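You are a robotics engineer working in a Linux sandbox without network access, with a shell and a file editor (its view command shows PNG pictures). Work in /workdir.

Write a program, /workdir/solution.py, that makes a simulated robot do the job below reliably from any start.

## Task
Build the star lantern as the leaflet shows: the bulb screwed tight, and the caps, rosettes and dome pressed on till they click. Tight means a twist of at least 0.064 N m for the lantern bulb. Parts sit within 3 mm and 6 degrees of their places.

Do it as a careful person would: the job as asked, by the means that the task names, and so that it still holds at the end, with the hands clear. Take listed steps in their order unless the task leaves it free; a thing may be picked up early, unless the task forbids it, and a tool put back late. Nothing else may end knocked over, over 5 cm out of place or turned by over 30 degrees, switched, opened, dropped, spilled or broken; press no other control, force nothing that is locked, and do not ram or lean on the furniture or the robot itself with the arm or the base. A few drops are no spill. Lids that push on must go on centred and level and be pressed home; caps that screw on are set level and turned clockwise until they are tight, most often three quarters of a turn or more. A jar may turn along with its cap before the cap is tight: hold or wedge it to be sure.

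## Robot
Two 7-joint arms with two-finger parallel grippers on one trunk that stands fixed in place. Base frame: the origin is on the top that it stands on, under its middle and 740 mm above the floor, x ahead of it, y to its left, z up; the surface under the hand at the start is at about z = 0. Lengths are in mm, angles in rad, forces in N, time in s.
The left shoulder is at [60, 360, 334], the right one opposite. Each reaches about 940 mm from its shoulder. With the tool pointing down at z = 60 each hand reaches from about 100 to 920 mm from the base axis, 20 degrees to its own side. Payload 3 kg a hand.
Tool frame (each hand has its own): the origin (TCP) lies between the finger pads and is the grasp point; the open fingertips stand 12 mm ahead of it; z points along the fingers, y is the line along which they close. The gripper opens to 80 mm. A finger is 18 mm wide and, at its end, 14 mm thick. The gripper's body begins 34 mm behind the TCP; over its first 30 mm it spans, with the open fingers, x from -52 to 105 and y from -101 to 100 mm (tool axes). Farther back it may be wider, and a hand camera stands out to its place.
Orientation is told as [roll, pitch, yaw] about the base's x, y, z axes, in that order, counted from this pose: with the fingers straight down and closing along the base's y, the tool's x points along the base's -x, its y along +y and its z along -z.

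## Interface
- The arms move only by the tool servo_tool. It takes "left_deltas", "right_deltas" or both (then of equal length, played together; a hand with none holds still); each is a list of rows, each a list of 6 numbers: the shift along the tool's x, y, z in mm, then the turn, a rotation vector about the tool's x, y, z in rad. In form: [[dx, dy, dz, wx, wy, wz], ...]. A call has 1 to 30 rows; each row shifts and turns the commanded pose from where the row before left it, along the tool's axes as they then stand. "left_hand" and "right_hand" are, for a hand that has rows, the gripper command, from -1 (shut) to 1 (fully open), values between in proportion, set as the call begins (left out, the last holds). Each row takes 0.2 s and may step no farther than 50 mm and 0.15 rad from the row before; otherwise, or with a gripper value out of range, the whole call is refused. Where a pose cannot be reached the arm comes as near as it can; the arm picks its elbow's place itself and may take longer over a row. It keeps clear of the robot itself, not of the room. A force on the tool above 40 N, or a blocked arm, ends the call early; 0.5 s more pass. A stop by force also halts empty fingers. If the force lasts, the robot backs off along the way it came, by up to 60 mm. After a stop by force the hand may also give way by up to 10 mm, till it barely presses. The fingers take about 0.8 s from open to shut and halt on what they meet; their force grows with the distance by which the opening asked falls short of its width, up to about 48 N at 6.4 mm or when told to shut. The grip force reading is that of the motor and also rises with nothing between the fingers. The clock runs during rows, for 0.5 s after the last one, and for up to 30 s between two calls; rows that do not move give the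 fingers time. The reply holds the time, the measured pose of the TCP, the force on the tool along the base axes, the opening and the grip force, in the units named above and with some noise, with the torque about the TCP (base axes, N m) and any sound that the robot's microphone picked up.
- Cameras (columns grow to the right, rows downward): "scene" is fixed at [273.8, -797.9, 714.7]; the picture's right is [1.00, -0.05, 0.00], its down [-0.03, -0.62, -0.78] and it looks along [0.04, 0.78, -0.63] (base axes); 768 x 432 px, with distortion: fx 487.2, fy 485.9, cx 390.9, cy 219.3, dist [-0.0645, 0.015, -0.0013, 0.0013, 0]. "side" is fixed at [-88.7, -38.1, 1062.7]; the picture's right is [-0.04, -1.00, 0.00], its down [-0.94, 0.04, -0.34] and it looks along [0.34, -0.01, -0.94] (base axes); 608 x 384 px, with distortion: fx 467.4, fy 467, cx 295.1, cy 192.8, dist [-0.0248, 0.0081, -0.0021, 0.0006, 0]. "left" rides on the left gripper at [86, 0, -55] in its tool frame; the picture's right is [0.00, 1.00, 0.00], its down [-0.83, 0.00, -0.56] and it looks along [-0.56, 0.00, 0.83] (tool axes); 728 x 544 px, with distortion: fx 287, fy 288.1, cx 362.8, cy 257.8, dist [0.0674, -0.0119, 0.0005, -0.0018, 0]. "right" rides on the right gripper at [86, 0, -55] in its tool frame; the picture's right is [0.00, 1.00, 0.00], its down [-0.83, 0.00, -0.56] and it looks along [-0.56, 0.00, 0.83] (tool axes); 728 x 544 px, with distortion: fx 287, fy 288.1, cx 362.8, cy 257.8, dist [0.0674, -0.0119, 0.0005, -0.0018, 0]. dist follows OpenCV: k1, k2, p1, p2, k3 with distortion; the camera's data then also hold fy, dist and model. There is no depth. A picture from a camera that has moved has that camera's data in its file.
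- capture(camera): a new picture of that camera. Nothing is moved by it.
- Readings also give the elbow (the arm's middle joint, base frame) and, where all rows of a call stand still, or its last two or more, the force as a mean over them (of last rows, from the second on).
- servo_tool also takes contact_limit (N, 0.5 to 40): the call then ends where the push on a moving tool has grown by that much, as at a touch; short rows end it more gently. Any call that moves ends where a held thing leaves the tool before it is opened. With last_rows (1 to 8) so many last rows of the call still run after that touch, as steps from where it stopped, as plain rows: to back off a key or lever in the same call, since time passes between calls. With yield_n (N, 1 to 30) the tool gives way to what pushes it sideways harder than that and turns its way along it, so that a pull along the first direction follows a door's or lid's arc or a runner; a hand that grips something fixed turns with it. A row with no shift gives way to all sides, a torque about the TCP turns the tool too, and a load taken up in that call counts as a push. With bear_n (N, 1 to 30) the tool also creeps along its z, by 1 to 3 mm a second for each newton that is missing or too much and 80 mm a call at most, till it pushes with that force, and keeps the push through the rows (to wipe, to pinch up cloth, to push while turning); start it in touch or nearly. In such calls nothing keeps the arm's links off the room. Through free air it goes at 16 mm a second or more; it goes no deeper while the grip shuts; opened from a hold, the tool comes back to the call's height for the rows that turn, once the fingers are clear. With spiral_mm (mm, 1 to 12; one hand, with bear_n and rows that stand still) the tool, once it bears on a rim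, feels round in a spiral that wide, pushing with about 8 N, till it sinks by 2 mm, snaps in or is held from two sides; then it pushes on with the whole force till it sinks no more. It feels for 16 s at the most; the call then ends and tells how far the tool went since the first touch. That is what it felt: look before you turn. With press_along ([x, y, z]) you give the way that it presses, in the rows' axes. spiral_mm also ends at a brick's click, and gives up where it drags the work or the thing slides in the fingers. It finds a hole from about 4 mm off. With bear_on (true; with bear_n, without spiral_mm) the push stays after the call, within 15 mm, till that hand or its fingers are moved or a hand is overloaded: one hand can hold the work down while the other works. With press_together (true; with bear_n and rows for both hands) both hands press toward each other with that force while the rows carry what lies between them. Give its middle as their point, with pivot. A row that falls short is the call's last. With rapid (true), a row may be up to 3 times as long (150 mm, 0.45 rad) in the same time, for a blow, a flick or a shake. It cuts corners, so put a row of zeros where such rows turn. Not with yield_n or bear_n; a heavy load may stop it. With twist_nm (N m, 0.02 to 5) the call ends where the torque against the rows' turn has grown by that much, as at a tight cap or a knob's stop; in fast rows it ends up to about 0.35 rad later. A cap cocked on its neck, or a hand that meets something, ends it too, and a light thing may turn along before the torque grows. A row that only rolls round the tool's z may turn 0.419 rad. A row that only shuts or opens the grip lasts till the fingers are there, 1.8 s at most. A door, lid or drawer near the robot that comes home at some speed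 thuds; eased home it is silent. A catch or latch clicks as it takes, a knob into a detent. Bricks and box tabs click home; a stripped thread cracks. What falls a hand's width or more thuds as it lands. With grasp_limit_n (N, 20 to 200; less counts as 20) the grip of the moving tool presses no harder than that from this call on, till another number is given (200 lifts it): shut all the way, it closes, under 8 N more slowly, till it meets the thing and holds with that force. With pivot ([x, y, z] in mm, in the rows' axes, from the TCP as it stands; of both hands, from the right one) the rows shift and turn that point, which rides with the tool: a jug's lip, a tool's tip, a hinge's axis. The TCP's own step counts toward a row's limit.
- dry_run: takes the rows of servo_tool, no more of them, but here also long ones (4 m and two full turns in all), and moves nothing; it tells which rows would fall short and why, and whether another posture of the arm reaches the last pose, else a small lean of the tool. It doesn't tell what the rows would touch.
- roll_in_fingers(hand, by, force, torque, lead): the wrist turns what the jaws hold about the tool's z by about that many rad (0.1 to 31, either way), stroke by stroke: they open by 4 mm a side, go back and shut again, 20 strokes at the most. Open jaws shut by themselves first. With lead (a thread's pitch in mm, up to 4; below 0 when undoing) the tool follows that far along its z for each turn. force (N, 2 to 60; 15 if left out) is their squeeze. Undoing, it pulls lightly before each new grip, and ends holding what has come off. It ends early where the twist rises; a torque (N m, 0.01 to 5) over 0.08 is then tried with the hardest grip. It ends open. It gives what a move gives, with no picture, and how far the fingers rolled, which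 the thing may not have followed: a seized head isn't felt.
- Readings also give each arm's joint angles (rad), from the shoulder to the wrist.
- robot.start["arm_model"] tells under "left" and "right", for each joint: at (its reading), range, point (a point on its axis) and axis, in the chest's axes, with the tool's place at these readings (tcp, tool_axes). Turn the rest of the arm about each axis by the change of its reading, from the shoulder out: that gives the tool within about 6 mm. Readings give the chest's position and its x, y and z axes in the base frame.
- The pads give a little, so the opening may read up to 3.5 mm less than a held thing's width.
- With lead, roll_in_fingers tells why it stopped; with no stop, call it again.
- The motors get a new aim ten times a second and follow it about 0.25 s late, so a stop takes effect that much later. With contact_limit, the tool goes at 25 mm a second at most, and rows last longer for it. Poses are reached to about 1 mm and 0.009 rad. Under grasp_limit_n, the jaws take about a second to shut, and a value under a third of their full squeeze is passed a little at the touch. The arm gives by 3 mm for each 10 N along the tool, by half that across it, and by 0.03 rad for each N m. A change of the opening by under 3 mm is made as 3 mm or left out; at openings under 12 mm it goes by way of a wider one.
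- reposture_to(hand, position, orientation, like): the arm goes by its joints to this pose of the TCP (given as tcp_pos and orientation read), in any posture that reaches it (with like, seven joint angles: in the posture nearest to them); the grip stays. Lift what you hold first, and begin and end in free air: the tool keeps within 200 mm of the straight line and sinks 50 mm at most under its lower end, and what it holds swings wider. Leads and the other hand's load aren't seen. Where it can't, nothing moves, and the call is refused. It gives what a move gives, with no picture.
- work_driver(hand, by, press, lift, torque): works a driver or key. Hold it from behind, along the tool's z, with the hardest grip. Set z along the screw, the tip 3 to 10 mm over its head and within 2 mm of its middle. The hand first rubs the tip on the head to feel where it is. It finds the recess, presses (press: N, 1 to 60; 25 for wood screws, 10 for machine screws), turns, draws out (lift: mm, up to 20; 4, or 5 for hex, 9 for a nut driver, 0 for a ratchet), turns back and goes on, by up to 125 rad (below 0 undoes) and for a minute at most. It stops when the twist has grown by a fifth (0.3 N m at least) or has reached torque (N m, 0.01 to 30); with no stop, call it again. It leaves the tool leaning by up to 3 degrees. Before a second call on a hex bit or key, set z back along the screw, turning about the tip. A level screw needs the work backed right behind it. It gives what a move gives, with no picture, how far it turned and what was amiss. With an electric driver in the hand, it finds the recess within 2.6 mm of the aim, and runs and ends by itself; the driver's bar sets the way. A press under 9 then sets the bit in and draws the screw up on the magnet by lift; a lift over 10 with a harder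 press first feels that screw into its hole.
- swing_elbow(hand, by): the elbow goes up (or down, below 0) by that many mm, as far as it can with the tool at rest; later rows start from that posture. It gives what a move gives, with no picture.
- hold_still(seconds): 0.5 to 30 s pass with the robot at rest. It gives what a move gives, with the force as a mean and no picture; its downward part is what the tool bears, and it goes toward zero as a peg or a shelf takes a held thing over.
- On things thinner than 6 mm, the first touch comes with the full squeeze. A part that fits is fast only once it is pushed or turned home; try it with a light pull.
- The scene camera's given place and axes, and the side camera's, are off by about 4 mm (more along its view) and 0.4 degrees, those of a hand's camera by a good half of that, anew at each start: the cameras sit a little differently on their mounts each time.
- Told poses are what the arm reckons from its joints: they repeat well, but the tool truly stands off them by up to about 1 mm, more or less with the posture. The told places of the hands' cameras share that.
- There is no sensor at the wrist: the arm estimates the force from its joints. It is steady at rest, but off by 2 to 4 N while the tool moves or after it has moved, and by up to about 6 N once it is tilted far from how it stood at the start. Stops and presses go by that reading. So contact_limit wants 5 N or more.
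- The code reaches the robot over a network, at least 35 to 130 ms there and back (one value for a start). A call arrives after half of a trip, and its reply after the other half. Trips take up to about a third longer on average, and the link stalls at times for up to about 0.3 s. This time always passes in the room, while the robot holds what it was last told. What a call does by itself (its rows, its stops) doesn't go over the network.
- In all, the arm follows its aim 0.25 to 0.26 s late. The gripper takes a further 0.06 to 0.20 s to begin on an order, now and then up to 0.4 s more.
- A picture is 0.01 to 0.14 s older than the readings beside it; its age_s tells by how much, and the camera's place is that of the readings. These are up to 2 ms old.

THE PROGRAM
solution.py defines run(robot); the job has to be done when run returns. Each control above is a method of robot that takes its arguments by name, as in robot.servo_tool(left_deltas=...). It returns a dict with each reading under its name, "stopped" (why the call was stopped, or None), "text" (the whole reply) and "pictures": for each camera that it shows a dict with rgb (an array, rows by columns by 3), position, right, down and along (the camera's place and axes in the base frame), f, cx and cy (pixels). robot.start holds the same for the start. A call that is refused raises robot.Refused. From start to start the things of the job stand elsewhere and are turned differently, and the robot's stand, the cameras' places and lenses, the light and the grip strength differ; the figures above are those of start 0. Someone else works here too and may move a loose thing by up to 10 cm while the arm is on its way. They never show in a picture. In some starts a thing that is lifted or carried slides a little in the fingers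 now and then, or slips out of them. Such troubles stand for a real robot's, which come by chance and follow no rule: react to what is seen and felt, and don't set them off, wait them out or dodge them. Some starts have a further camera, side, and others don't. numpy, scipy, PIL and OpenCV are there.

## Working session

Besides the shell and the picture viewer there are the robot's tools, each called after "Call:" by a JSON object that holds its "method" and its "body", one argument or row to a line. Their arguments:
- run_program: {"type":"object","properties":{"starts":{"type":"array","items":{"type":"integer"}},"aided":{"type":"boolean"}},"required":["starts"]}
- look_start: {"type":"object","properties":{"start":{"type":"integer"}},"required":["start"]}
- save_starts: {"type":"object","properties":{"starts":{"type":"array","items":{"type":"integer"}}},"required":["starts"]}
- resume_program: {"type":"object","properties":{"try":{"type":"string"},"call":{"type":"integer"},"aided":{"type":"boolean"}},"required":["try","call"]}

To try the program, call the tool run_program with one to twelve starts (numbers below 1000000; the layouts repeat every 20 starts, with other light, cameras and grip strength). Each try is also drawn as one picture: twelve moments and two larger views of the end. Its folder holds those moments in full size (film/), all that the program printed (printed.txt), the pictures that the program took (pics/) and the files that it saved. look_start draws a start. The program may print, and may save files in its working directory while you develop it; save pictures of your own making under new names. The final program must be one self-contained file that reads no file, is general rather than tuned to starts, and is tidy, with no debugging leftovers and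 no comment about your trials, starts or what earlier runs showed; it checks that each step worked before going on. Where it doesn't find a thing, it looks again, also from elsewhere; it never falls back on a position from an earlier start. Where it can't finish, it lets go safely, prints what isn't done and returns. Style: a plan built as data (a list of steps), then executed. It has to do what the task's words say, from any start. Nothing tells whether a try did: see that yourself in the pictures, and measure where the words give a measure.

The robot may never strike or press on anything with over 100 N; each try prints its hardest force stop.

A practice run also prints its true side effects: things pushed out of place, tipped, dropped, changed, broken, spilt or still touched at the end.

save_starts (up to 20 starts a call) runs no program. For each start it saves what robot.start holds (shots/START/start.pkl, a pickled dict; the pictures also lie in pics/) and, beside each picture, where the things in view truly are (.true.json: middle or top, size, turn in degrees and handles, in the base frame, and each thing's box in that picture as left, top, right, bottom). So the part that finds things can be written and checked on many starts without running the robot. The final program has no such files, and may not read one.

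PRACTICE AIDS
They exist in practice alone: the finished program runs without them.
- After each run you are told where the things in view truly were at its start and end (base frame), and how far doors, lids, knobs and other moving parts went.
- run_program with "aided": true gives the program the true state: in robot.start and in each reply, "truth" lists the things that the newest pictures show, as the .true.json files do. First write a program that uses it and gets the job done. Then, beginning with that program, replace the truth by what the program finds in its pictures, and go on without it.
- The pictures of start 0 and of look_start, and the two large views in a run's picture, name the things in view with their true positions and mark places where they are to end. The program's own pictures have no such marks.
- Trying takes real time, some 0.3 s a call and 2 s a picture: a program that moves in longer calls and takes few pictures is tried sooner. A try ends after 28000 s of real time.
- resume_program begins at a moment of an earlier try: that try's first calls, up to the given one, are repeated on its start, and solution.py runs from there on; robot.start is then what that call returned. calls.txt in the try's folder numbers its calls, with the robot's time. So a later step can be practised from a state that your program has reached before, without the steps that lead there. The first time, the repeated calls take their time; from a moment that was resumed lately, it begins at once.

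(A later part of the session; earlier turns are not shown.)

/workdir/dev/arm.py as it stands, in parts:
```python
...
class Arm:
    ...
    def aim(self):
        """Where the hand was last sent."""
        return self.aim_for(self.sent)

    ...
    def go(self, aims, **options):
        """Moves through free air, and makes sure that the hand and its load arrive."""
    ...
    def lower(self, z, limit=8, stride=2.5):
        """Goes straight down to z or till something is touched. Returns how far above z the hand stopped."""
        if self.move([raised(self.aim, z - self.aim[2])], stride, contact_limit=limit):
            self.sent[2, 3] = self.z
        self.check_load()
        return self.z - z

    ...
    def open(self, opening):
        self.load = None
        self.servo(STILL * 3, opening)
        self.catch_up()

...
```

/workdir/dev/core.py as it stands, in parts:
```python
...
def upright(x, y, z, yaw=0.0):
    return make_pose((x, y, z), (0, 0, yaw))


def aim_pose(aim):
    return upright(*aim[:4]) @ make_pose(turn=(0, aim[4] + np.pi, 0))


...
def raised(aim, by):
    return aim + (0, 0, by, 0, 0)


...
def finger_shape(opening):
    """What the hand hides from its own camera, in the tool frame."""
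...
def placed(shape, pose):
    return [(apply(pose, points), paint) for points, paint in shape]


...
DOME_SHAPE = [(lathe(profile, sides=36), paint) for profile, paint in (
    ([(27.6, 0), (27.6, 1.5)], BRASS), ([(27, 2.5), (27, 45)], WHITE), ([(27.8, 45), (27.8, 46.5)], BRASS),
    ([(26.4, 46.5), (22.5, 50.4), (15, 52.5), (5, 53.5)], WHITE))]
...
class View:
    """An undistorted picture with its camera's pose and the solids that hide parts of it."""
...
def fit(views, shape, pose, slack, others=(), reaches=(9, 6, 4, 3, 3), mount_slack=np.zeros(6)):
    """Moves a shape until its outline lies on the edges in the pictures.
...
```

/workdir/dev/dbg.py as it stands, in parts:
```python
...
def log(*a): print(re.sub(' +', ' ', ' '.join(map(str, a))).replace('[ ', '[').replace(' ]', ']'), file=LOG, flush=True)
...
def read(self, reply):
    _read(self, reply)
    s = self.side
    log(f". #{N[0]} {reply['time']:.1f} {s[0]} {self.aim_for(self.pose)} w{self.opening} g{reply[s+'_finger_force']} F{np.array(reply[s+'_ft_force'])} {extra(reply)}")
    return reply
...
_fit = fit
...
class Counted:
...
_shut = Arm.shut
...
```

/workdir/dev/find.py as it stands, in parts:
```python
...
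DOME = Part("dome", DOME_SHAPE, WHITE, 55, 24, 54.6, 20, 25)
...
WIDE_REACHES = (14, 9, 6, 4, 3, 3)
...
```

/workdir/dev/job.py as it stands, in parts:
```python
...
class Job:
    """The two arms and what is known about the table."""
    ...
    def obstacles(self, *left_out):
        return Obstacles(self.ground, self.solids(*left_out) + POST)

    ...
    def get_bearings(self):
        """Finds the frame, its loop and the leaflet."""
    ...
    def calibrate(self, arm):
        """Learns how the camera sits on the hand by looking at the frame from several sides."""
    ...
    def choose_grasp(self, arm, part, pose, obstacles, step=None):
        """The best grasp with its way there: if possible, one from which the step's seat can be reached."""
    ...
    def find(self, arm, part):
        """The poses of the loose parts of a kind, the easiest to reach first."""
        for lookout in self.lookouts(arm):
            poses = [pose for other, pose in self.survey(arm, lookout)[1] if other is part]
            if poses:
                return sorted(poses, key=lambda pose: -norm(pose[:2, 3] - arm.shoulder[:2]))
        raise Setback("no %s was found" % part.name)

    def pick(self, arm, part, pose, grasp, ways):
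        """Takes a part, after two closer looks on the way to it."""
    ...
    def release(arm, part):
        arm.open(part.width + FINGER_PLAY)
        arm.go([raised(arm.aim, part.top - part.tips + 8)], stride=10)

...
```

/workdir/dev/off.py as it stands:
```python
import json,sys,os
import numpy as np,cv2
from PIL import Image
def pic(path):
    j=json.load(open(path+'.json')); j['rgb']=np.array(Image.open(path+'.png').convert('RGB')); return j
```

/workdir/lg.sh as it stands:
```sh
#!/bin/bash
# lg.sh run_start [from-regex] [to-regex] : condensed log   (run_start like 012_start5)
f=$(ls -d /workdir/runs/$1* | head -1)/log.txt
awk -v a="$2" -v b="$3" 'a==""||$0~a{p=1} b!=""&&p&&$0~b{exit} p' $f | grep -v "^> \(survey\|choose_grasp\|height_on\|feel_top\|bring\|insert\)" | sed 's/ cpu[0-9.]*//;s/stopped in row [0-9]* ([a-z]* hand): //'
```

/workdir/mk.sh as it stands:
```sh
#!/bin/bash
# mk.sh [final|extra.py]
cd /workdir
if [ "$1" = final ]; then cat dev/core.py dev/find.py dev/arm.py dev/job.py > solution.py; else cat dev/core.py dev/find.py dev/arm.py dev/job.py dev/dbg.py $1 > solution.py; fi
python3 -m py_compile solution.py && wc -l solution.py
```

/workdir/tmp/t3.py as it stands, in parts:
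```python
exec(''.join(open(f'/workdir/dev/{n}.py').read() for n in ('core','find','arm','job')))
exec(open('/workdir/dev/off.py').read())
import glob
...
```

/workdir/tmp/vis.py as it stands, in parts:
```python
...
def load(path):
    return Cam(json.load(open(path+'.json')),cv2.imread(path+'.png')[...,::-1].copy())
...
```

```bash
cd /workdir && ./lg.sh 012_start6 "carry_out dome" | cut -c1-150 | grep -v fit_frame | head -70
```

```text
> carry_out dome
. #465 728.1 r [340.2 -569.9 329.9 0. 0.] w50.7 g0.0 F[0. 1.4 -1.6] 
. #466 731.3 l [418.7 279.4 299.5 -0.01 0.6] w80.1 g0.0 F[-0.2 0.9 -0.2] 
< survey True dom(402,121)
< choose_grasp [401.51 120.94 36. -0.61 -0.]
> pick dome
. #469 734.7 l [441. 91.4 105.5 -0.61 0.01] w66.1 g0.1 F[0.5 1.7 -0.3] 
~ #470 look_again [399.6 119.63 0.89 -0. -0. 90.94] d[-1.29 1.93 0.89 -0. 0. 0.] n120 s0.94
. #471 736.9 l [398.6 119.1 73.1 -0.61 0.01] w66.1 g0.0 F[-0.6 0.3 -0.3] 
~ #472 look_again [399.55 119.63 0.8 -0. -0. 90.94] d[0.01 0.06 -0.08 -0. -0. -0.] n171 s0.66
. #473 738.0 l [398.6 119. 73.2 -0.61 0.01] w66.1 g0.2 F[-0.7 0.4 -0.4] 
. #474 741.8 l [398.5 119.6 36.9 -0.61 0.01] w66.1 g0.0 F[0.8 -0.8 -0.5] 
. #475 744.3 l [398.4 119.6 37. -0.61 -0.] w55.2 g23.5 F[0.8 -0.1 -0.7] 
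REF 476
. #477 746.0 l [398.1 119.5 73.4 -0.61 -0.] w55.2 g23.2 F[1.5 0.5 -2.5] 
< bring False
> set_down
. #479 748.0 l [299.2 140.9 96.4 -0.74 -0.01] w55.2 g23.1 F[-0.2 0.3 -1.6] 
. #480 754.5 l [298.8 140.7 38. -0.74 -0.01] w55.2 g22.9 F[-0.4 2.6 -1.5] 
. #481 755.7 l [299.2 140.4 37.1 -0.74 -0.01] w55.2 g23.3 F[-0.6 0.9 -0.4] TOUCH
. #482 757.0 l [299.2 140.4 36.9 -0.74 -0.01] w66.1 g0.0 F[-1.3 1.5 0.2] 
. #483 758.6 l [299.3 140.6 75.5 -0.74 -0.01] w66.1 g0.0 F[-0.6 1.1 -0.4] 
. #484 761.6 l [421. 279.2 300. -0. 0.6] w80.1 g0.0 F[-1.5 -0.2 -0.2] 
< survey True dom(298,136)
< choose_grasp [298.46 135.82 36. -0.67 -0.]
> pick dome
. #487 765.1 l [337.8 105.1 104.7 -0.67 0.] w66.1 g0.0 F[1.4 0.1 -0.3] 
~ #488 look_again [295.84 135.28 0.68 0. -0. 69.65] d[-1.42 2.27 0.68 0. -0. -0.] n114 s0.94
. #489 767.2 l [295.6 136.1 73. -0.67 0.] w66.1 g0.1 F[0.2 0. -0.8] 
~ #490 look_again [295.79 135.23 0.83 -0. 0. 69.65] d[-0.06 0.03 0.14 -0. 0. -0.] n179 s0.68
. #491 768.4 l [295.7 136. 73. -0.67 0.] w66.1 g0.1 F[0. 0.1 -0.8] 
. #492 772.2 l [295.8 135.1 37.1 -0.67 0.] w66.1 g0.1 F[0.1 1.3 0.6] 
. #493 774.7 l [295.9 135.2 37.1 -0.67 0.] w54.9 g22.7 F[1. 1.3 3.] 
REF 494
. #495 776.4 l [296. 135.2 73. -0.67 0.] w54.9 g22.7 F[-0.3 0. -2.4] 
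< bring False
> set_down
. #497 778.3 l [400.3 120. 97. -0.61 -0.] w54.9 g22.5 F[-0.6 -0.3 -0.5] 
. #498 784.9 l [399.8 120.2 38.2 -0.61 -0.] w54.9 g22.8 F[-0.6 0.8 -0.8] 
. #499 786.1 l [399.8 119.9 37. -0.61 -0.] w54.9 g23.0 F[0.2 0. -0.3] TOUCH
. #500 787.5 l [399.9 120. 37. -0.61 -0.] w65.8 g0.2 F[0.2 -0.1 0.] 
. #501 789.1 l [399.9 120.3 75.8 -0.61 -0.] w65.8 g0.0 F[0. 1.2 -2.] 
. #502 791.9 l [419.9 280.3 300.1 0. 0.6] w79.8 g0.0 F[-0.7 -0.9 -0.6] 
< survey True dom(401,121)
< choose_grasp [400.87 121.06 36. -0.6 -0.]
> pick dome
. #505 795.8 l [442.1 92.6 104.9 -0.6 0.] w65.8 g0.0 F[0.2 0.9 -0.5] 
~ #506 look_again [399.16 119.55 0.71 0. -0. 91.67] d[-1.46 1.75 0.71 -0. -0. -0.] n124 s0.93
. #507 797.9 l [399.1 119.5 73.7 -0.6 0.] w65.8 g0.1 F[-0.9 1.7 -0.6] 
~ #508 look_again [399.13 119.53 0.77 -0. -0. 91.67] d[-0.02 0.04 0.07 -0. 0. -0.] n182 s0.68
. #509 799.0 l [399.1 119.5 73.7 -0.6 0.] w65.8 g0.0 F[-0.9 1.7 -0.6] 
. #510 802.8 l [399. 119.4 36.8 -0.6 0.] w65.8 g0.1 F[-0.9 -0.9 -0.9] 
. #511 805.4 l [398.9 119.6 36.9 -0.6 -0.] w55.2 g22.9 F[0.1 -0.7 -1.5] 
REF 512
. #513 807.0 l [398.7 119.5 73.2 -0.6 0.] w55.2 g23.5 F[-1. 0.4 -2.] 
< bring False
> set_down
. #515 808.9 l [319.9 139.9 96.2 -0.7 0.] w55.2 g22.6 F[-0.1 -1.3 -1.8] 
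. #516 815.5 l [320.2 140.2 38. -0.7 0.] w55.2 g22.6 F[-0.8 0.6 -0.1] 
. #517 816.6 l [320.1 140. 36.8 -0.7 0.] w55.2 g22.6 F[-0.3 0.9 1.6] TOUCH
. #518 818.0 l [320.1 140. 36.8 -0.7 0.] w66.1 g0.1 F[-0.1 0.7 1.2] 
. #519 819.6 l [320.1 139.8 75.1 -0.7 0.] w66.1 g0.1 F[1.2 0. -3.] 
. #520 822.6 l [419.9 281.2 299.6 -0. 0.6] w80.1 g0.1 F[-0.4 1. -1.] 
< survey True dom(322,139)
< choose_grasp [322.49 139.44 36. -0.63 -0.]
> pick dome
. #523 826.1 l [362.8 110. 105. -0.63 -0.] w66.1 g0.1 F[0.4 0.7 -0.8] 
~ #524 look_again [319.98 139.08 0.64 -0. -0. 71.65] d[-1.14 2.27 0.64 -0. -0. 0.] n116 s0.96
. #525 828.2 l [320.4 139.4 73.3 -0.63 -0.] w66.1 g0.0 F[-0.2 1.3 -0.2] 
~ #526 look_again [319.94 139.07 0.71 -0. -0. 71.65] d[-0.01 0.03 0.08 -0. -0. 0.] n195 s0.72
```

```bash
cd /workdir && ./lg.sh 012_start6 "#526" | cut -c1-150 | grep -v fit_frame | grep -v "^\. .* l " | head -70; ./lg.sh 012_start7 "carry_out dome" | cut -c1-150 | grep -v fit_frame | grep -v "^\. .* l "
```

```text
~ #526 look_again [319.94 139.07 0.71 -0. -0. 71.65] d[-0.01 0.03 0.08 -0. -0. 0.] n195 s0.72
REF 530
< bring False
> set_down
< survey True dom(411,121)
< choose_grasp [410.69 120.98 36. -0.72 -0.]
> pick dome
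~ #542 look_again [409.45 119.65 0.8 0. -0. 102.99] d[-1.02 1.5 0.8 -0. -0. 0.] n118 s0.93
~ #544 look_again [409.43 119.66 0.8 -0. -0. 102.99] d[0.02 0.02 -0. -0. -0. 0.] n175 s0.68
REF 548
< bring False
> set_down
< survey True
< survey True
< survey False
< survey True
< survey False red(479,608) bul(725,387)
< survey True
< survey True
< survey False
< survey True
< survey False red(479,608)
< survey True
< survey True
< survey False dom(416,274)
< choose_grasp [415.87 274.43 40. -0.14 -0.]
> pick dome
~ #588 look_again [413.49 273.93 5.1 -0. -0. 100.09] d[-0.08 2.43 1.1 -0. -0. 0.] n25 s0.20
! SETBACK pick the dome isn't where it was
< survey True
< survey True dom(420,280)
< choose_grasp [420.11 280.43 40. -0.18 -0.]
> pick dome
~ #597 look_again [417.75 277.22 3.2 -0. 0. 79.74] d[-3.58 1.76 -0.8 -0. 0. -0.] n18 s0.15
! SETBACK pick the dome isn't where it was
< survey True
< survey True dom(420,281)
< choose_grasp [419.62 280.56 41.61 -0.12 0.21]
> pick dome
~ #607 look_again [420.06 278.16 3.87 0. 0. 83.04] d[-2.33 -0.73 -0.13 0. -0. -0.] n13 s0.13
! SETBACK pick the dome isn't where it was
> carry_out dome
. #462 762.9 r [340.6 -569.7 330.4 -0. 0.] w50.9 g0.0 F[-1.2 0.2 1.3] 
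< survey True dom(410,129)
< choose_grasp [410.19 128.51 36. -0.64 -0.]
> pick dome
~ #468 look_again [409.59 129.19 1.11 0. -0. 71.5] d[0.46 0.79 1.11 -0. -0. -0.] n124 s0.95
~ #470 look_again [409.57 129.22 1.1 0. -0. 71.5] d[0.02 0.02 -0. -0. -0. 0.] n202 s0.70
REF 474
< bring False
> set_down
< survey True dom(531,259)
< choose_grasp [530.81 258.56 36. -0.4 -0.]
> pick dome
~ #486 look_again [530.43 259.48 0.85 -0. 0. -166.83] d[0.16 -0.99 0.85 -0. -0. -0.] n113 s0.92
~ #488 look_again [530.41 259.5 0.97 -0. 0. -166.83] d[0.01 -0.02 0.12 0. 0. 0.] n185 s0.67
REF 492
< bring False
> set_down
< survey True dom(531,348)
< choose_grasp [530.74 348.47 36. -0.05 -0.]
> pick dome
~ #504 look_again [530.22 349.8 0.8 -0. 0. -147.06] d[-0.29 -1.4 0.8 -0. -0. -0.] n119 s0.94
~ #506 look_again [530.19 349.8 0.89 -0. -0. -147.06] d[0.02 -0.02 0.09 0. -0. 0.] n186 s0.66
REF 510
< bring False
> set_down
< survey True
< survey True
< survey False
< survey True
< survey False
< survey True
< survey True
< survey False dom(603,314)
< choose_grasp [603.39 314.21 37.61 0.03 0.21]
> pick dome
~ #539 look_again [603.07 313.6 1.82 -0. 0. 164.] d[0.14 0.68 1.82 0. 0. -0.] n100 s0.97
~ #541 look_again [602.73 313.51 0.37 -0. 0. 164.] d[0.3 0.18 -1.45 0. -0. 0.] n152 s0.61
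REF 545
< bring False
> set_down
< survey True dom(591,398)
< choose_grasp [590.65 397.74 37.61 -0.03 0.21]
> pick dome
~ #558 look_again [591.15 399.58 1.57 0. 0. -145.9] d[-1.45 -1.25 1.57 0. 0. 0.] n96 s0.93
~ #560 look_again [590.82 399.57 0.21 0. 0. -145.9] d[0.28 -0.17 -1.35 -0. -0. -0.] n156 s0.63
REF 564
< bring True
~ #568 see_load [305.36 -27.87 92.06 -0.54 -1.6 -37.38] d[-0.82 0.01 0.86 0. -1.65 0.] n91 s0.77
> click dome
T 571 lantern frame [-11.84 5.45 18.84] 0 -92.0 178.5
< height_on_seat [-0.52 0.52 0.69 -0.17 0.45 -179.86]
```

```bash
cd /workdir && ./lg.sh 012_start6 "REF 548" | cut -c1-150 | head -12; ls runs/012_start6/pics | grep png | awk -F_ '$1>=548' | head -30 | tr '\n' ' '; ./lg.sh 012_start7 "REF 510" | cut -c1-120 | head -9;  ls runs/012_start7/pics | grep png | awk -F_ '$1>=510' | head -8 | tr '\n' ' '; cat tmp/mt.py
```

```text
REF 548
. #549 867.7 l [409.1 119.9 73. -0.72 0.] w54.9 g22.7 F[-0.2 1.3 -1.7] 
< bring False
> set_down
. #551 869.6 l [329.9 140. 97.1 -0.69 0.] w54.9 g23.1 F[-0.5 -0.4 -1.8] 
. #552 876.2 l [329.7 139.8 38.4 -0.69 0.] w54.9 g22.9 F[1.1 -0.2 -0.4] 
. #553 877.4 l [330.6 139.9 36.8 -0.69 0.] w54.9 g22.7 F[1.6 0.8 0.2] TOUCH
. #554 878.8 l [330.5 139.9 36.7 -0.69 -0.] w65.8 g0.1 F[0.9 0.9 -0.6] 
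. #555 880.3 l [330.5 139.8 75.3 -0.69 -0.] w65.8 g0.0 F[-1.7 1. -1.9] 
. #556 883.5 l [418.8 280. 300. 0. 0.6] w79.8 g0.0 F[0.7 -2.3 -2.6] 
~ #557 fit_frame [299.93 -37.78 -1.69 0.51 -0.14 5.36] d[0.35 -0.18 0.05 -0. -0.01 -0.09] n470 s0.89
< survey True
548_left.png 550_left.png 554_left.png 563_left.png 566_left.png 568_left.png 572_left.png 582_left.png 585_left.png 587_left.png 591_left.png 601_left.png 603_left.png 605_left.png 607_left.png 609_left.png 613_left.png 615_left.png 617_left.png 619_left.png 621_left.png 625_left.png 627_left.png 629_left.png 633_left.png 637_left.png 639_left.png 642_left.png 646_left.png 648_left.png REF 510
. #511 845.7 l [529.6 349.7 73.2 -0.05 0.] w56.0 g22.1 F[1.3 0.8 -3.5] 
< bring False
> set_down
. #513 847.8 l [529.8 260.1 96.5 -0.21 0.] w56.0 g22.3 F[0.4 1.1 -2.5] 
. #514 854.4 l [530.2 260. 37.8 -0.21 0.] w56.0 g21.6 F[1.9 0.7 -0.6] 
. #515 855.7 l [530.2 260. 36.5 -0.21 -0.] w56.0 g22.0 F[1.9 1.4 -0.4] TOUCH
. #516 857.3 l [530.2 260. 36.7 -0.21 -0.] w65.9 g0.1 F[1.2 1.5 0.1] 
. #517 859.0 l [529.6 260.5 74.4 -0.21 -0.] w65.9 g0.1 F[0.4 0. -3.] 
510_left.png 514_left.png 524_left.png 527_left.png 529_left.png 533_left.png 542_left.png 546_left.png import sys,cv2,numpy as np
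# usage: mt.py out cols scale files...
out,cols,sc=sys.argv[1],int(sys.argv[2]),float(sys.argv[3]); ims=[]
for f in sys.argv[4:]:
    im=cv2.imread(f); im=cv2.resize(im,None,fx=sc,fy=sc,interpolation=cv2.INTER_CUBIC if sc>1 else cv2.INTER_AREA)
    cv2.putText(im,f.split('/')[-1][:-4],(5,18),0,.55,(0,0,255),2); ims.append(im)
h=max(i.shape[0] for i in ims);w=max(i.shape[1] for i in ims)
ims=[cv2.copyMakeBorder(i,0,h-i.shape[0],0,w-i.shape[1],0) for i in ims]
while len(ims)%cols: ims.append(ims[0]*0)
cv2.imwrite(out,np.vstack([np.hstack(ims[r:r+cols]) for r in range(0,len(ims),cols)]))
```

```bash
cd /workdir && sed -n '545,570p' runs/012_start6/calls.txt | cut -c1-100; ls runs/012_start6/*.pkl | tail -32 | xargs -n1 basename | tr '\n' ' '
```

```text
545 859.7 s servo_tool
546 863.5 s servo_tool
547 866.0 s servo_tool
548 866.1 s capture
549 867.7 s servo_tool
550 867.8 s dry_run
551 869.6 s servo_tool
552 876.2 s servo_tool
553 877.4 s servo_tool
554 878.8 s servo_tool
555 880.3 s servo_tool
556 883.5 s servo_tool
557 883.6 s capture
558 886.4 s servo_tool
559 886.4 s capture
560 890.3 s servo_tool
561 890.3 s capture
562 893.0 s servo_tool
563 893.0 s capture
564 896.2 s servo_tool
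565 896.2 s capture
566 897.9 s servo_tool
567 899.9 s servo_tool
568 902.3 s servo_tool
569 902.4 s capture
570 905.1 s servo_tool
look_503.pkl look_506.pkl look_508.pkl look_512.pkl look_521.pkl look_524.pkl look_526.pkl look_530.pkl look_539.pkl look_542.pkl look_544.pkl look_548.pkl look_557.pkl look_559.pkl look_561.pkl look_563.pkl look_565.pkl look_569.pkl look_571.pkl look_573.pkl look_575.pkl look_577.pkl look_581.pkl look_583.pkl look_585.pkl look_588.pkl look_592.pkl look_594.pkl look_597.pkl look_601.pkl look_603.pkl look_607.pkl 
```

```bash
cd /workdir && df -h . | tail -1; du -sh runs; cat >> dev/off.py <<'E'
import glob,pickle
def looks(run):
    d=glob.glob('/workdir/runs/'+run+'*')[0]
    P=sorted(f[:-4] for f in glob.glob(d+'/pics/*.png') if not os.path.basename(f).startswith('000_'))
    P.sort(key=lambda f:int(os.path.basename(f).split('_')[0]))
    L=sorted(glob.glob(d+'/look_*.pkl'),key=lambda f:int(f[:-4].split('_')[-1]))
    assert len(P)==len(L),(len(P),len(L))
    return {int(l[:-4].split('_')[-1]):(p,l) for p,l in zip(P,L)}
def look(run,n):
    p,l=looks(run)[n]; m=pickle.load(open(l,'rb'))
    return View(pic(p),m['mount'],placed(finger_shape(m['opening']),m['pose'])),m
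def load_src():
    return ''.join(open(f'/workdir/dev/{n}.py').read() for n in ('core','find','arm','job'))
E
cat > pv.sh <<'E'
#!/bin/bash
# pv.sh run cols scale n n n ... -> tmp/v.png montage of looks
cd /workdir; r=$1; c=$2; s=$3; shift 3
python3 - $r $c $s "$@" <<'P'
import sys; exec(open('/workdir/dev/off.py').read())
r,c,s,*ns=sys.argv[1:]; L=looks(r); c=int(c); s=float(s); ims=[]
for n in ns:
    im=cv2.imread(L[int(n)][0]+'.png'); im=cv2.resize(im,None,fx=s,fy=s,interpolation=cv2.INTER_CUBIC if s>1 else cv2.INTER_AREA)
    cv2.putText(im,n,(5,18),0,.6,(0,0,255),2); ims.append(im)
while len(ims)%c: ims.append(ims[0]*0)
cv2.imwrite('/workdir/tmp/v.png',np.vstack([np.hstack(ims[k:k+c]) for k in range(0,len(ims),c)]))
P
E
chmod +x pv.sh; ./pv.sh 012_start6 3 0.65 539 557 559 563 585 588
```

```text
/dev/vda        252G  2.3G   79G   3% /
726M	runs
```

View /workdir/tmp/v.png

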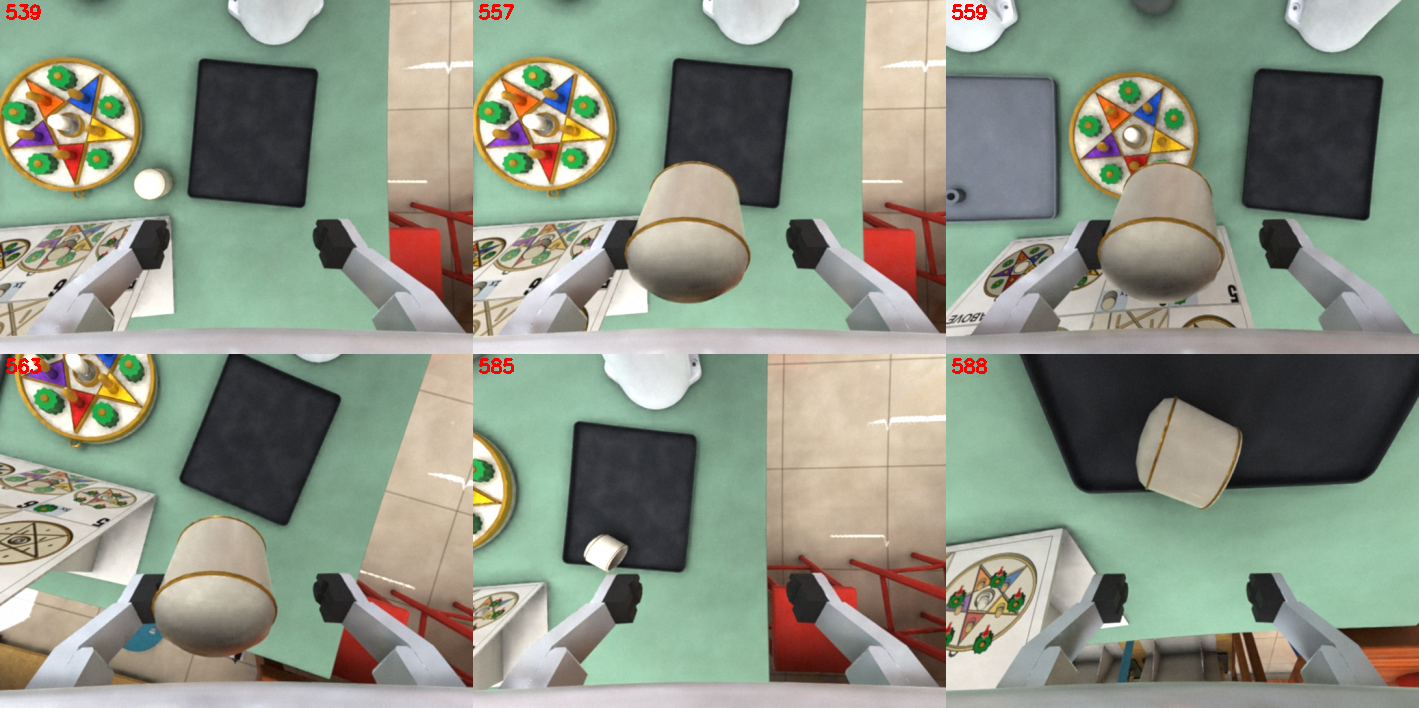

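```bash
cd /workdir && cat > tmp/t4.py <<'E'
exec(open('/workdir/dev/off.py').read()); exec(load_src())
ims=[]
for run,n in (('012_start6',548),('012_start6',557),('012_start7',510),('012_start7',519)):
    v,m=look(run,n); im=v.rgb.astype(np.uint8)
    ims.append(cv2.resize(im[230:480,190:540],None,fx=2,fy=2,interpolation=cv2.INTER_CUBIC))
    g=m['pose']@inv(aim_pose([0,0,36,0,0]))@upright(0,0,0)
    if m['opening']>70:
        for sy in (12.5,-12.5):
            r=fit([v],DOME_SHAPE,g@upright(0,sy,0),(3,3,3,.1,.1,0),(),WIDE_REACHES); D=inv(g)@r.pose
            print(n,D[:3,3].round(1),np.degrees(Rotation.from_matrix(D[:3,:3]).as_rotvec()).round(1),r.share)
    else:
        r=fit([v],DOME_SHAPE,g,(3,3,3,.1,.1,0),(),WIDE_REACHES); D=inv(g)@r.pose
        print(n,D[:3,3].round(1),np.degrees(Rotation.from_matrix(D[:3,:3]).as_rotvec()).round(1),r.share)
Image.fromarray(np.vstack([np.hstack(ims[:2]),np.hstack(ims[2:])])).save('tmp/v.png')
E
python3 tmp/t4.py
```

```text
548 [ 1.6  1.  -0.2] [ 1.3 -4.1  0. ] 0.6
557 [ 1.  10.8 -2.7] [18.5  2.7 -0.8] 0.12658227848101267
557 [  1.  -12.9  -0.5] [-0.2 -2.8 -0. ] 0.5754189944134078
510 [ 2.  -0.9 -0.6] [-0.7 -3.7 -0. ] 0.5641025641025641
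519 [ 0.7  9.6 -1.8] [16.7  1.4 -0.9] 0.1214574898785425
519 [  1.3 -12.5  -0.9] [-0.8 -2.8 -0. ] 0.5531914893617021
```

View /workdir/tmp/v.png

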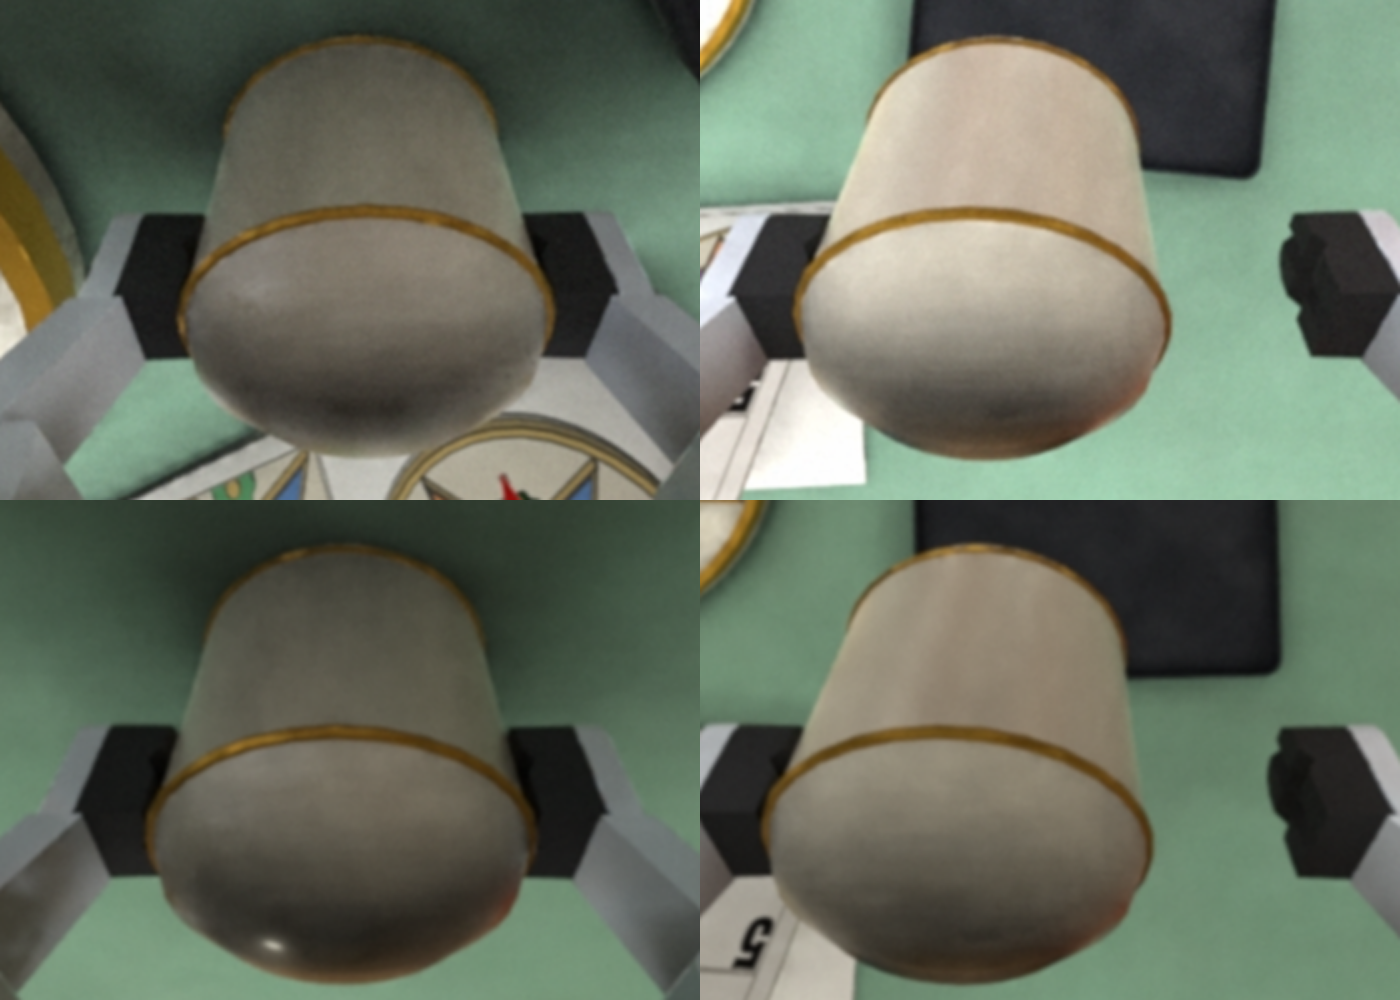

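```bash
cd /workdir && cat > dev/x4.py <<'E'

def run(robot):
    robot = Counted(robot)
    job = Job(robot); job.get_bearings(); arm = job.arms['left']; job.calibrate(arm)
    pose = job.find(arm, DOME)[0]
    job.pick(arm, DOME, pose, *job.choose_grasp(arm, DOME, pose, job.obstacles(pose)))
    spot = np.array([520., 400.])
    arm.go([np.r_[arm.aim[:2], 130, arm.aim[3:]], np.r_[spot, 130, 0, 0], np.r_[spot, 50, 0, 0]])
    arm.lower(25, limit=6, stride=2); job.release(arm, DOME)
    pose = upright(*spot, 0)
    def where():
        v = arm.look()
        a = _fit([v], DOME_SHAPE, pose, (4, 4, 1, 0, 0, 0), (), WIDE_REACHES)
        return a
    res = {}
    for rep in range(3):
      for tips, sq in ((24, 25), (34, 25), (34, 20), (24, 40), (34, 40), (38, 25)):
        for k in range(4):
            yaw = -.6 + .137 * (k + 4 * rep)
            arm.go([np.r_[pose[:2, 3], 76, yaw, 0]], opening=66)
            a = where()
            if a.share > .45: pose = upright(*a.pose[:2, 3], 0)
            arm.go([np.r_[pose[:2, 3], 76, yaw, 0], np.r_[pose[:2, 3], tips + 12, yaw, 0]], stride=10)
            _shut(arm, sq); w = arm.opening
            arm.go([raised(arm.aim, 30), np.r_[spot, tips + 42, yaw, 0]] + [np.r_[spot, tips + 42 + 20 * (j % 2), yaw, 0] for j in range(5)] + [np.r_[spot, tips + 17, yaw, 0]], stride=10)
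            arm.lower(tips + 7, limit=6, stride=2); z0 = arm.z
            arm.open(66); arm.go([np.r_[arm.aim[:2], 76, arm.aim[3:]]], stride=10)
            pose = upright(*spot, 0)
            a = where(); stuck = a.share < .45
            log('EXP', tips, sq, 'w', w, 'share', round(a.share, 2), a.pose[:2, 3] - spot, 'STUCK' * stuck)
            res.setdefault((tips, sq), []).append(int(stuck))
            if stuck:
                for name in ('push', 'push more', 'regrip', 'wait', 'wait'):
                    arm.go([np.r_[arm.aim[:2], z0 + 1, arm.aim[3:]]], stride=10)
                    if name == 'push': arm.lower(z0 - 4, limit=8, stride=2)
                    if name == 'push more': arm.lower(z0 - 9, limit=20, stride=2)
                    if name == 'regrip': _shut(arm, 20); arm.open(66)
                    if name == 'wait': robot.hold_still(seconds=30)
                    log('EXP  ', name, arm.z - z0, arm.push)
                    arm.go([np.r_[arm.aim[:2], 76, arm.aim[3:]]], stride=10)
                    a = where(); log('EXP   ->', a.share, a.pose[:2, 3] - spot)
                    if a.share > .45: break
                else:
                    print(res); return
            pose = upright(*a.pose[:2, 3], 0)
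    print(res)
E
./mk.sh dev/x4.py
```

```text
1243 solution.py
```

Call:
{"method": "run_program", "body": {
  "starts": [6]
}}

```text
start 6: the program ran to its end; ended at 1157 s after 688 calls; force stops 0; side effects: none; picture: runs/013_start6/film.png
truly, at the start (base frame, mm): lantern frame middle [307.0, -35.0, 22.0], turned -85.0 degrees; red star point middle [395.0, 244.0, 14.0], turned -86.0 degrees; yellow star point middle [232.0, 371.0, 14.0], turned -104.0 degrees; blue star point middle [404.0, 349.0, 14.0], turned -91.0 degrees; orange star point middle [231.0, 261.0, 14.0], turned -82.0 degrees; purple star point middle [317.0, 362.0, 14.0], turned -101.0 degrees; brass cap middle [275.0, -239.0, 13.0], turned -90.0 degrees; brass cap middle [225.0, -274.0, 13.0], turned -90.0 degrees; brass cap middle [273.0, -314.0, 13.0], turned -90.0 degrees; brass cap middle [226.0, -354.0, 13.0], turned -90.0 degrees; brass cap middle [276.0, -389.0, 13.0], turned -90.0 degrees; green rosette middle [410.0, -241.0, 14.0], turned -90.0 degrees; green rosette middle [413.0, -311.0, 14.0], turned -73.0 degrees; green rosette middle [340.0, -243.0, 14.0], turned -56.0 degrees; green rosette middle [339.0, -313.0, 14.0], turned -39.0 degrees; green rosette middle [341.0, -383.0, 14.0], turned -22.0 degrees
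truly, at the end (base frame, mm): lantern frame middle [307.0, -35.0, 22.0], turned -85.0 degrees; red star point middle [395.0, 244.0, 14.0], turned -86.0 degrees; blue star point middle [404.0, 349.0, 14.0], turned -91.0 degrees; purple star point middle [317.0, 362.0, 14.0], turned -101.0 degrees; brass cap middle [275.0, -239.0, 13.0], turned -90.0 degrees; brass cap middle [225.0, -274.0, 13.0], turned -90.0 degrees; brass cap middle [273.0, -314.0, 13.0], turned -90.0 degrees; brass cap middle [226.0, -354.0, 13.0], turned -90.0 degrees; brass cap middle [276.0, -389.0, 13.0], turned -90.0 degrees; green rosette middle [410.0, -241.0, 14.0], turned -90.0 degrees; green rosette middle [413.0, -311.0, 14.0], turned -73.0 degrees; green rosette middle [340.0, -243.0, 14.0], turned -56.0 degrees; green rosette middle [339.0, -313.0, 14.0], turned -39.0 degrees; green rosette middle [341.0, -383.0, 14.0], turned -22.0 degrees; lantern bulb middle [411.0, -379.0, 24.0], turned -90.0 degrees; shell dome middle [522.0, 402.0, 28.0], turned -64.0 degrees
{(24, 25): [0, 0, 0, 0, 0, 0, 0, 0, 0, 0, 0, 0], (34, 25): [0, 0, 0, 0, 0, 0, 0, 0, 0, 0, 0, 0], (34, 20): [0, 0, 0, 0, 0, 0, 0, 0, 0, 0, 0, 0], (24, 40): [0, 0, 0, 0, 0, 0, 0, 0, 0, 0, 0, 0], (34, 40): [0, 0, 0, 0, 0, 0, 0, 0, 0, 0, 0, 0], (38, 25): [0, 0, 0, 0, 0, 0, 0, 0, 0, 0, 0, 0]}
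```

```bash
cd /workdir && grep EXP runs/013_start6/log.txt | awk '{print $2,$3,$5}' | sort | awk '{k=$1" "$2; s[k]=s[k]" "$3} END{for(k in s) print k":"s[k]}'; cat > dev/rs.py <<'E'

def resumed(robot):
    robot = Counted(robot)
    base = pickle.load(open('/workdir/shots/0/start.pkl', 'rb'))
    robot.start = {**{k: base[k] for k in ('arm_model', 'chest position')}, **robot._r.start}
    return robot
E
cat > dev/x5.py <<'E'

def run(robot):
    robot = resumed(robot)
    job = Job(robot); arm = job.arms['left']
    pose = upright(330.5, 139.9, 0); z0 = 36.8
    def where(tag):
        v = arm.look()
        a = _fit([v], DOME_SHAPE, pose, (4, 4, 1, 0, 0, 0), (), WIDE_REACHES)
        print(tag, round(a.share, 2), a.pose[:3, 3] - pose[:3, 3]); return a.share > .45
    where('first')
    for name in ('down', 'push', 'push more', 'regrip', 'push wide', 'rock'):
        arm.go([np.r_[arm.aim[:2], z0 + 1, arm.aim[3:]]], stride=10)
        if name == 'push': arm.lower(z0 - 4, limit=8, stride=2)
        if name == 'push more': arm.lower(z0 - 9, limit=20, stride=2)
        if name == 'regrip': _shut(arm, 20); arm.open(66)
        print('  ', name, arm.z - z0, arm.push)
        arm.go([np.r_[arm.aim[:2], 76, arm.aim[3:]]], stride=10)
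        if where(name): break
E
./mk.sh "dev/rs.py dev/x5.py"
```

```text
24 25: 54.9 54.9 55.2 55.4 55.4 55.7 55.7 56.0 56.0 56.0 56.0 56.0
38 25: 54.3 54.3 54.3 54.3 54.9 54.9 54.9 54.9 54.9 54.9 54.9 55.2
34 20: 54.6 54.6 54.6 54.6 55.2 55.2 55.2 55.2 55.4 55.4 55.4 55.4
34 40: 54.6 54.6 54.6 54.6 54.9 54.9 55.2 55.2 55.2 55.2 55.2 55.2
34 25: 54.6 54.6 54.6 54.6 55.2 55.2 55.2 55.2 55.2 55.2 55.2 55.2
24 40: 54.9 54.9 54.9 55.2 55.7 55.7 55.7 55.7 56.0 56.0 56.0 56.0
1221 solution.py
```

Call:
{"method": "resume_program", "body": {
  "try": "012_start6",
  "call": 555
}}

```text
start 6: the program ran to its end; ended at 907 s after 23 calls; force stops 1, the hardest at 40 N; side effects: parol dome is still touched; parol dome does not stay where it was left; picture: runs/014_start6/film.png
truly, at the start (base frame, mm): lantern frame middle [307.0, -35.0, 22.0], turned -85.0 degrees; red star point middle [395.0, 244.0, 14.0], turned -86.0 degrees; yellow star point middle [232.0, 371.0, 14.0], turned -104.0 degrees; blue star point middle [404.0, 349.0, 14.0], turned -91.0 degrees; orange star point middle [231.0, 261.0, 14.0], turned -82.0 degrees; purple star point middle [317.0, 362.0, 14.0], turned -101.0 degrees; brass cap middle [275.0, -239.0, 13.0], turned -90.0 degrees; brass cap middle [225.0, -274.0, 13.0], turned -90.0 degrees; brass cap middle [273.0, -314.0, 13.0], turned -90.0 degrees; brass cap middle [226.0, -354.0, 13.0], turned -90.0 degrees; brass cap middle [276.0, -389.0, 13.0], turned -90.0 degrees; green rosette middle [410.0, -241.0, 14.0], turned -90.0 degrees; green rosette middle [413.0, -311.0, 14.0], turned -73.0 degrees; green rosette middle [340.0, -243.0, 14.0], turned -56.0 degrees; green rosette middle [339.0, -313.0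, 14.0], turned -39.0 degrees; green rosette middle [341.0, -383.0, 14.0], turned -22.0 degrees
truly, at the end (base frame, mm): lantern frame middle [306.0, -37.0, 22.0], turned -85.0 degrees; red star point middle [370.0, -32.0, 24.0], turned 5.0 degrees; yellow star point middle [314.0, 32.0, 24.0], turned 77.0 degrees; blue star point middle [236.0, -1.0, 24.0], turned 148.0 degrees; orange star point middle [243.0, -86.0, 24.0], turned -139.0 degrees; purple star point middle [326.0, -105.0, 24.0], turned -67.0 degrees; brass cap middle [355.0, -33.0, 43.0], turned -91.0 degrees; brass cap middle [254.0, -76.0, 43.0], turned -52.0 degrees; brass cap middle [248.0, -8.0, 43.0], turned -39.0 degrees; brass cap middle [320.0, -91.0, 43.0], turned -95.0 degrees; brass cap middle [311.0, 19.0, 43.0], turned -19.0 degrees; green rosette middle [363.0, 19.0, 24.0], turned -85.0 degrees; green rosette middle [264.0, 42.0, 24.0], turned -50.0 degrees; green rosette middle [212.0, -45.0, 24.0], turned -12.0 degrees; green rosette middle [278.0, -121.0, 24.0], turned -85.0 degrees; green rosette middle [371.0, -82.0, 24.0], turned 95.0 degrees
first 0.31 [-4.67  0.02 -0.83]
   down 0.5 -0.7
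down 0.33 [-5.03 -0.01 -0.58]
   push -0.09999999999999432 -1.4
push 0.33 [-5.12 -0.13 -0.61]
   push more -0.3999999999999986 -2.0
push more 0.33 [-4.9  -0.22 -0.52]
   regrip 0.7000000000000028 -0.2
regrip 0.32 [-4.88 -0.08 -0.81]
   push wide 1.1000000000000014 -0.6
push wide 0.32 [-4.89 -0.43 -1.  ]
   rock 0.7000000000000028 0.1
rock 0.34 [-5.01 -0.51 -0.84]
```

```bash
cd /workdir && cat > tmp/t5.py <<'E'
exec(open('/workdir/dev/off.py').read()); exec(load_src())
for run,lo in (('012_start6',557),('012_start7',519)):
    out=[]
    for n in looks(run):
        if lo<=n<lo+32:
            v,m=look(run,n); g=m['pose']@inv(aim_pose([0,0,36,0,0]))
            r=fit([v],DOME_SHAPE,g@upright(0,-12.5,0),(3,3,3,.05,.05,0),(),WIDE_REACHES); D=inv(g)@r.pose
            print(run,n,D[:3,3].round(1),np.degrees(Rotation.from_matrix(D[:3,:3]).as_rotvec()).round(1),round(r.share,2))
E
python3 tmp/t5.py; ./lg.sh 012_start6 "#566" "#586" | grep "^\." | cut -c1-130;  ./lg.sh 012_start7 "#518" "#540" | grep "^\." | cut -c1-150; grep -n "heard\|stopped" runs/014_start6/log.txt | cut -c1-250
```

```text
012_start6 557 [  1.3 -13.1  -0.6] [-0.3 -2.9 -0. ] 0.59
012_start6 559 [  1.  -11.3   2.1] [ 0.6 -5.   0. ] 0.5
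012_start6 561 [  1.3 -13.1  -0.7] [-0.5 -3.  -0. ] 0.56
012_start6 563 [  1.2 -13.1  -0.4] [-0.6 -3.1 -0. ] 0.5
012_start6 565 [ -0.3 -12.2   0.8] [ 0.3 -2.4 -0. ] 0.6
012_start6 569 [  1.1 -12.9  -0.5] [-0.6 -2.7 -0. ] 0.55
012_start6 571 [ -0.  -13.    0.8] [-0.  -2.7  0. ] 0.51
012_start6 573 [  1.1 -12.8  -0.6] [-0.4 -2.9 -0. ] 0.52
012_start6 575 [ -0.1 -12.6  -0.7] [-0.4 -2.3 -0. ] 0.5
012_start6 577 [  0.  -11.7   0.7] [ 0.4 -2.8  0. ] 0.55
012_start6 581 [  1. -13.  -1.] [-0.7 -2.8 -0. ] 0.57
012_start6 583 [  0.2 -12.2   2.3] [-0.2 -4.5  0. ] 0.48
012_start6 585 [ -1.5 -15.4  -0.3] [ 0.6 -0.3 -0.1] 0.01
012_start6 588 [ -0.7 -17.9   0.8] [-1.7  0.3  0.2] 0.05
012_start7 519 [  1.8 -12.8  -1. ] [-1.  -3.1 -0. ] 0.58
012_start7 521 [ -0.1 -11.8   0.1] [ 0.  -2.6  0. ] 0.51
012_start7 523 [  0.4 -11.6  -0.3] [-0.1 -2.6  0. ] 0.52
012_start7 525 [  0.3 -11.5  -0. ] [-0.4 -2.3  0. ] 0.55
012_start7 527 [  2.5 -11.3  -0.1] [ 0.4 -3.9  0. ] 0.53
012_start7 531 [  1.4 -12.7  -0.9] [-0.9 -3.  -0. ] 0.6
012_start7 533 [ -0.3 -11.6   0. ] [-0.1 -2.5  0. ] 0.51
012_start7 535 [ 1.2 -9.8  0. ] [-0.8  0.4 -0. ] 0.02
012_start7 539 [  0.7 -14.6  -1.4] [-0.1 -0.5  0. ] 0.18
012_start7 541 [ 1.2 -4.5  0.8] [11.3  1.2  1.1] 0.07
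012_start7 545 [ 5.5  0.2 -0.6] [ 4.1 -1.3 -0.5] 0.45
. #566 897.9 l [329.8 160.2 299.5 -0.7 0.6] w79.8 g0.1 F[0.5 0.3 -1.8] 
. #567 899.9 l [329.6 160.3 359.7 -0.7 0.6] w79.8 g0.0 F[-0.8 -1. -0.2] 
. #568 902.3 l [420.1 280.1 299.5 -0. 0.6] w79.8 g0.0 F[-1.6 -1.2 -1.4] 
. #570 905.1 l [399. 60.3 299.6 -0. 0.61] w79.8 g0.0 F[-0.8 -0.6 0.2] 
. #572 909.0 l [400.7 470.1 299.5 0. 0.6] w79.8 g0.1 F[-1.1 -2.5 -1.] 
. #574 911.7 l [520.5 329.5 300. 0.3 0.6] w79.8 g0.1 F[-2.1 -1.5 0.7] 
. #576 914.9 l [330. 160. 299.6 -0.7 0.6] w79.8 g0.1 F[0.4 0.4 -1.3] 
. #578 916.7 l [330.1 160. 299.6 -0.7 0.6] w79.8 g0.0 F[0.4 0.3 -1.2] 
. #579 918.7 l [329.7 160.3 359.8 -0.7 0.6] w79.8 g0.1 F[1. -0.8 -2.] 
. #580 921.1 l [420.3 280.2 299.9 -0. 0.6] w79.8 g0.1 F[-0.5 -0.1 -1.] 
. #582 923.9 l [399.5 59.5 299.6 -0. 0.6] w79.8 g0.2 F[-0.4 -1.2 -1.6] 
. #584 927.8 l [399.1 470.2 301.1 0. 0.6] w79.8 g0.0 F[-0.2 -1.9 -0.5] heard: thud
. #587 931.7 l [465.6 267.7 106. -0.13 -0.] w65.8 g0.1 F[-0.4 -2.5 -0.7] 
. #589 933.2 l [465.6 267.8 106. -0.13 -0.] w77.0 g0.0 F[-0.3 -2.5 -0.7] 
. #590 934.9 l [465.4 268.4 165.4 -0.13 -0.] w77.0 g0.0 F[0.2 -1.2 0.3] 
. #591 937.2 l [419.7 279.9 300.3 -0. 0.6] w79.8 g0.0 F[-0.7 -0.4 -0.6] 
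. #593 940.0 l [399.3 59.8 299.4 -0. 0.6] w79.8 g0.0 F[0.1 -1. -0.6] 
. #596 943.9 l [469.4 271.5 105.1 -0.18 0.] w66.1 g0.0 F[-0.3 0. -0.4] 
. #598 945.4 l [469.4 271.5 105. -0.18 0.] w77.0 g0.1 F[-0.3 0. -0.4] 
. #599 947.4 l [469.4 271.8 165.1 -0.18 0.] w77.0 g0.0 F[-0.1 0.3 0.6] 
. #600 949.6 l [419.9 280.7 300.3 -0. 0.6] w80.1 g0.1 F[-1.4 -0.8 -1.1] 
. #602 952.4 l [400.1 60. 300.2 -0. 0.6] w80.1 g0.0 F[0.6 -1.3 -1.7] 
. #606 956.4 l [468.9 275.3 105.3 -0.12 0.21] w66.1 g0.0 F[-0.9 0.3 0.4] 
. #608 957.9 l [468.9 275.2 105.3 -0.12 0.21] w77.0 g0.1 F[-0.9 0.4 0.4] 
. #609 959.9 l [468.9 275.5 165.3 -0.12 0.21] w77.0 g0.0 F[-1.1 -1.3 -0.1] 
. #610 963.1 l [339.5 569.8 329.9 0. 0.01] w77.0 g0.0 F[-1. -0.5 -0.7] 
. #518 861.6 l [420.3 279.9 300.7 0.01 0.6] w79.9 g0.0 F[1.3 1.1 -2.7] 
. #520 864.7 l [399.9 59.5 299.6 0. 0.6] w79.9 g0.0 F[0.8 1.8 -2.3] 
. #522 868.7 l [400.1 469.9 300.6 0. 0.6] w79.9 g0.1 F[-0.6 1.6 -2.] 
. #524 871.6 l [520.3 329. 299.9 0.3 0.6] w79.9 g0.2 F[-0.7 0.9 -2.] 
. #526 875.0 l [330.2 160. 299.8 -0.7 0.6] w79.9 g0.1 F[2.5 2. -3.6] 
. #528 876.9 l [330.3 160.1 299.8 -0.7 0.6] w79.9 g0.0 F[2.5 1.9 -3.5] 
. #529 879.0 l [329.7 160.2 359.6 -0.7 0.6] w79.9 g0.0 F[2.1 1.6 -3.8] 
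. #530 881.5 l [420.4 280.1 300.1 -0. 0.6] w79.9 g0.0 F[-0.3 0.1 -2.1] 
. #532 884.4 l [399.9 59.2 299.6 -0. 0.6] w79.9 g0.1 F[-0.3 1.4 -1.8] 
. #534 888.4 l [399.3 470.8 300.1 -0. 0.6] w79.9 g0.1 F[0.2 -0.2 -1.6] heard: thud
. #538 893.3 l [653.8 315.7 105.2 0.04 0.21] w65.9 g0.0 F[0.1 1.6 -0.1] 
6:. #6 886.2 l [330. 140.4 36.7 -0.69 -0.] w65.8 g0.1 F[-0.4 0.3 -1.4] stopped in row 2 (left hand): the force on the tool passed its limit at 40 N (the readings are from after the stop); the commanded pose is now the measured one
9:. #10 891.4 l [329.9 139.4 36.4 -0.69 -0.] w65.8 g0.1 F[0.2 1. -2.] stopped in row 7 (left hand): TOUCH
```

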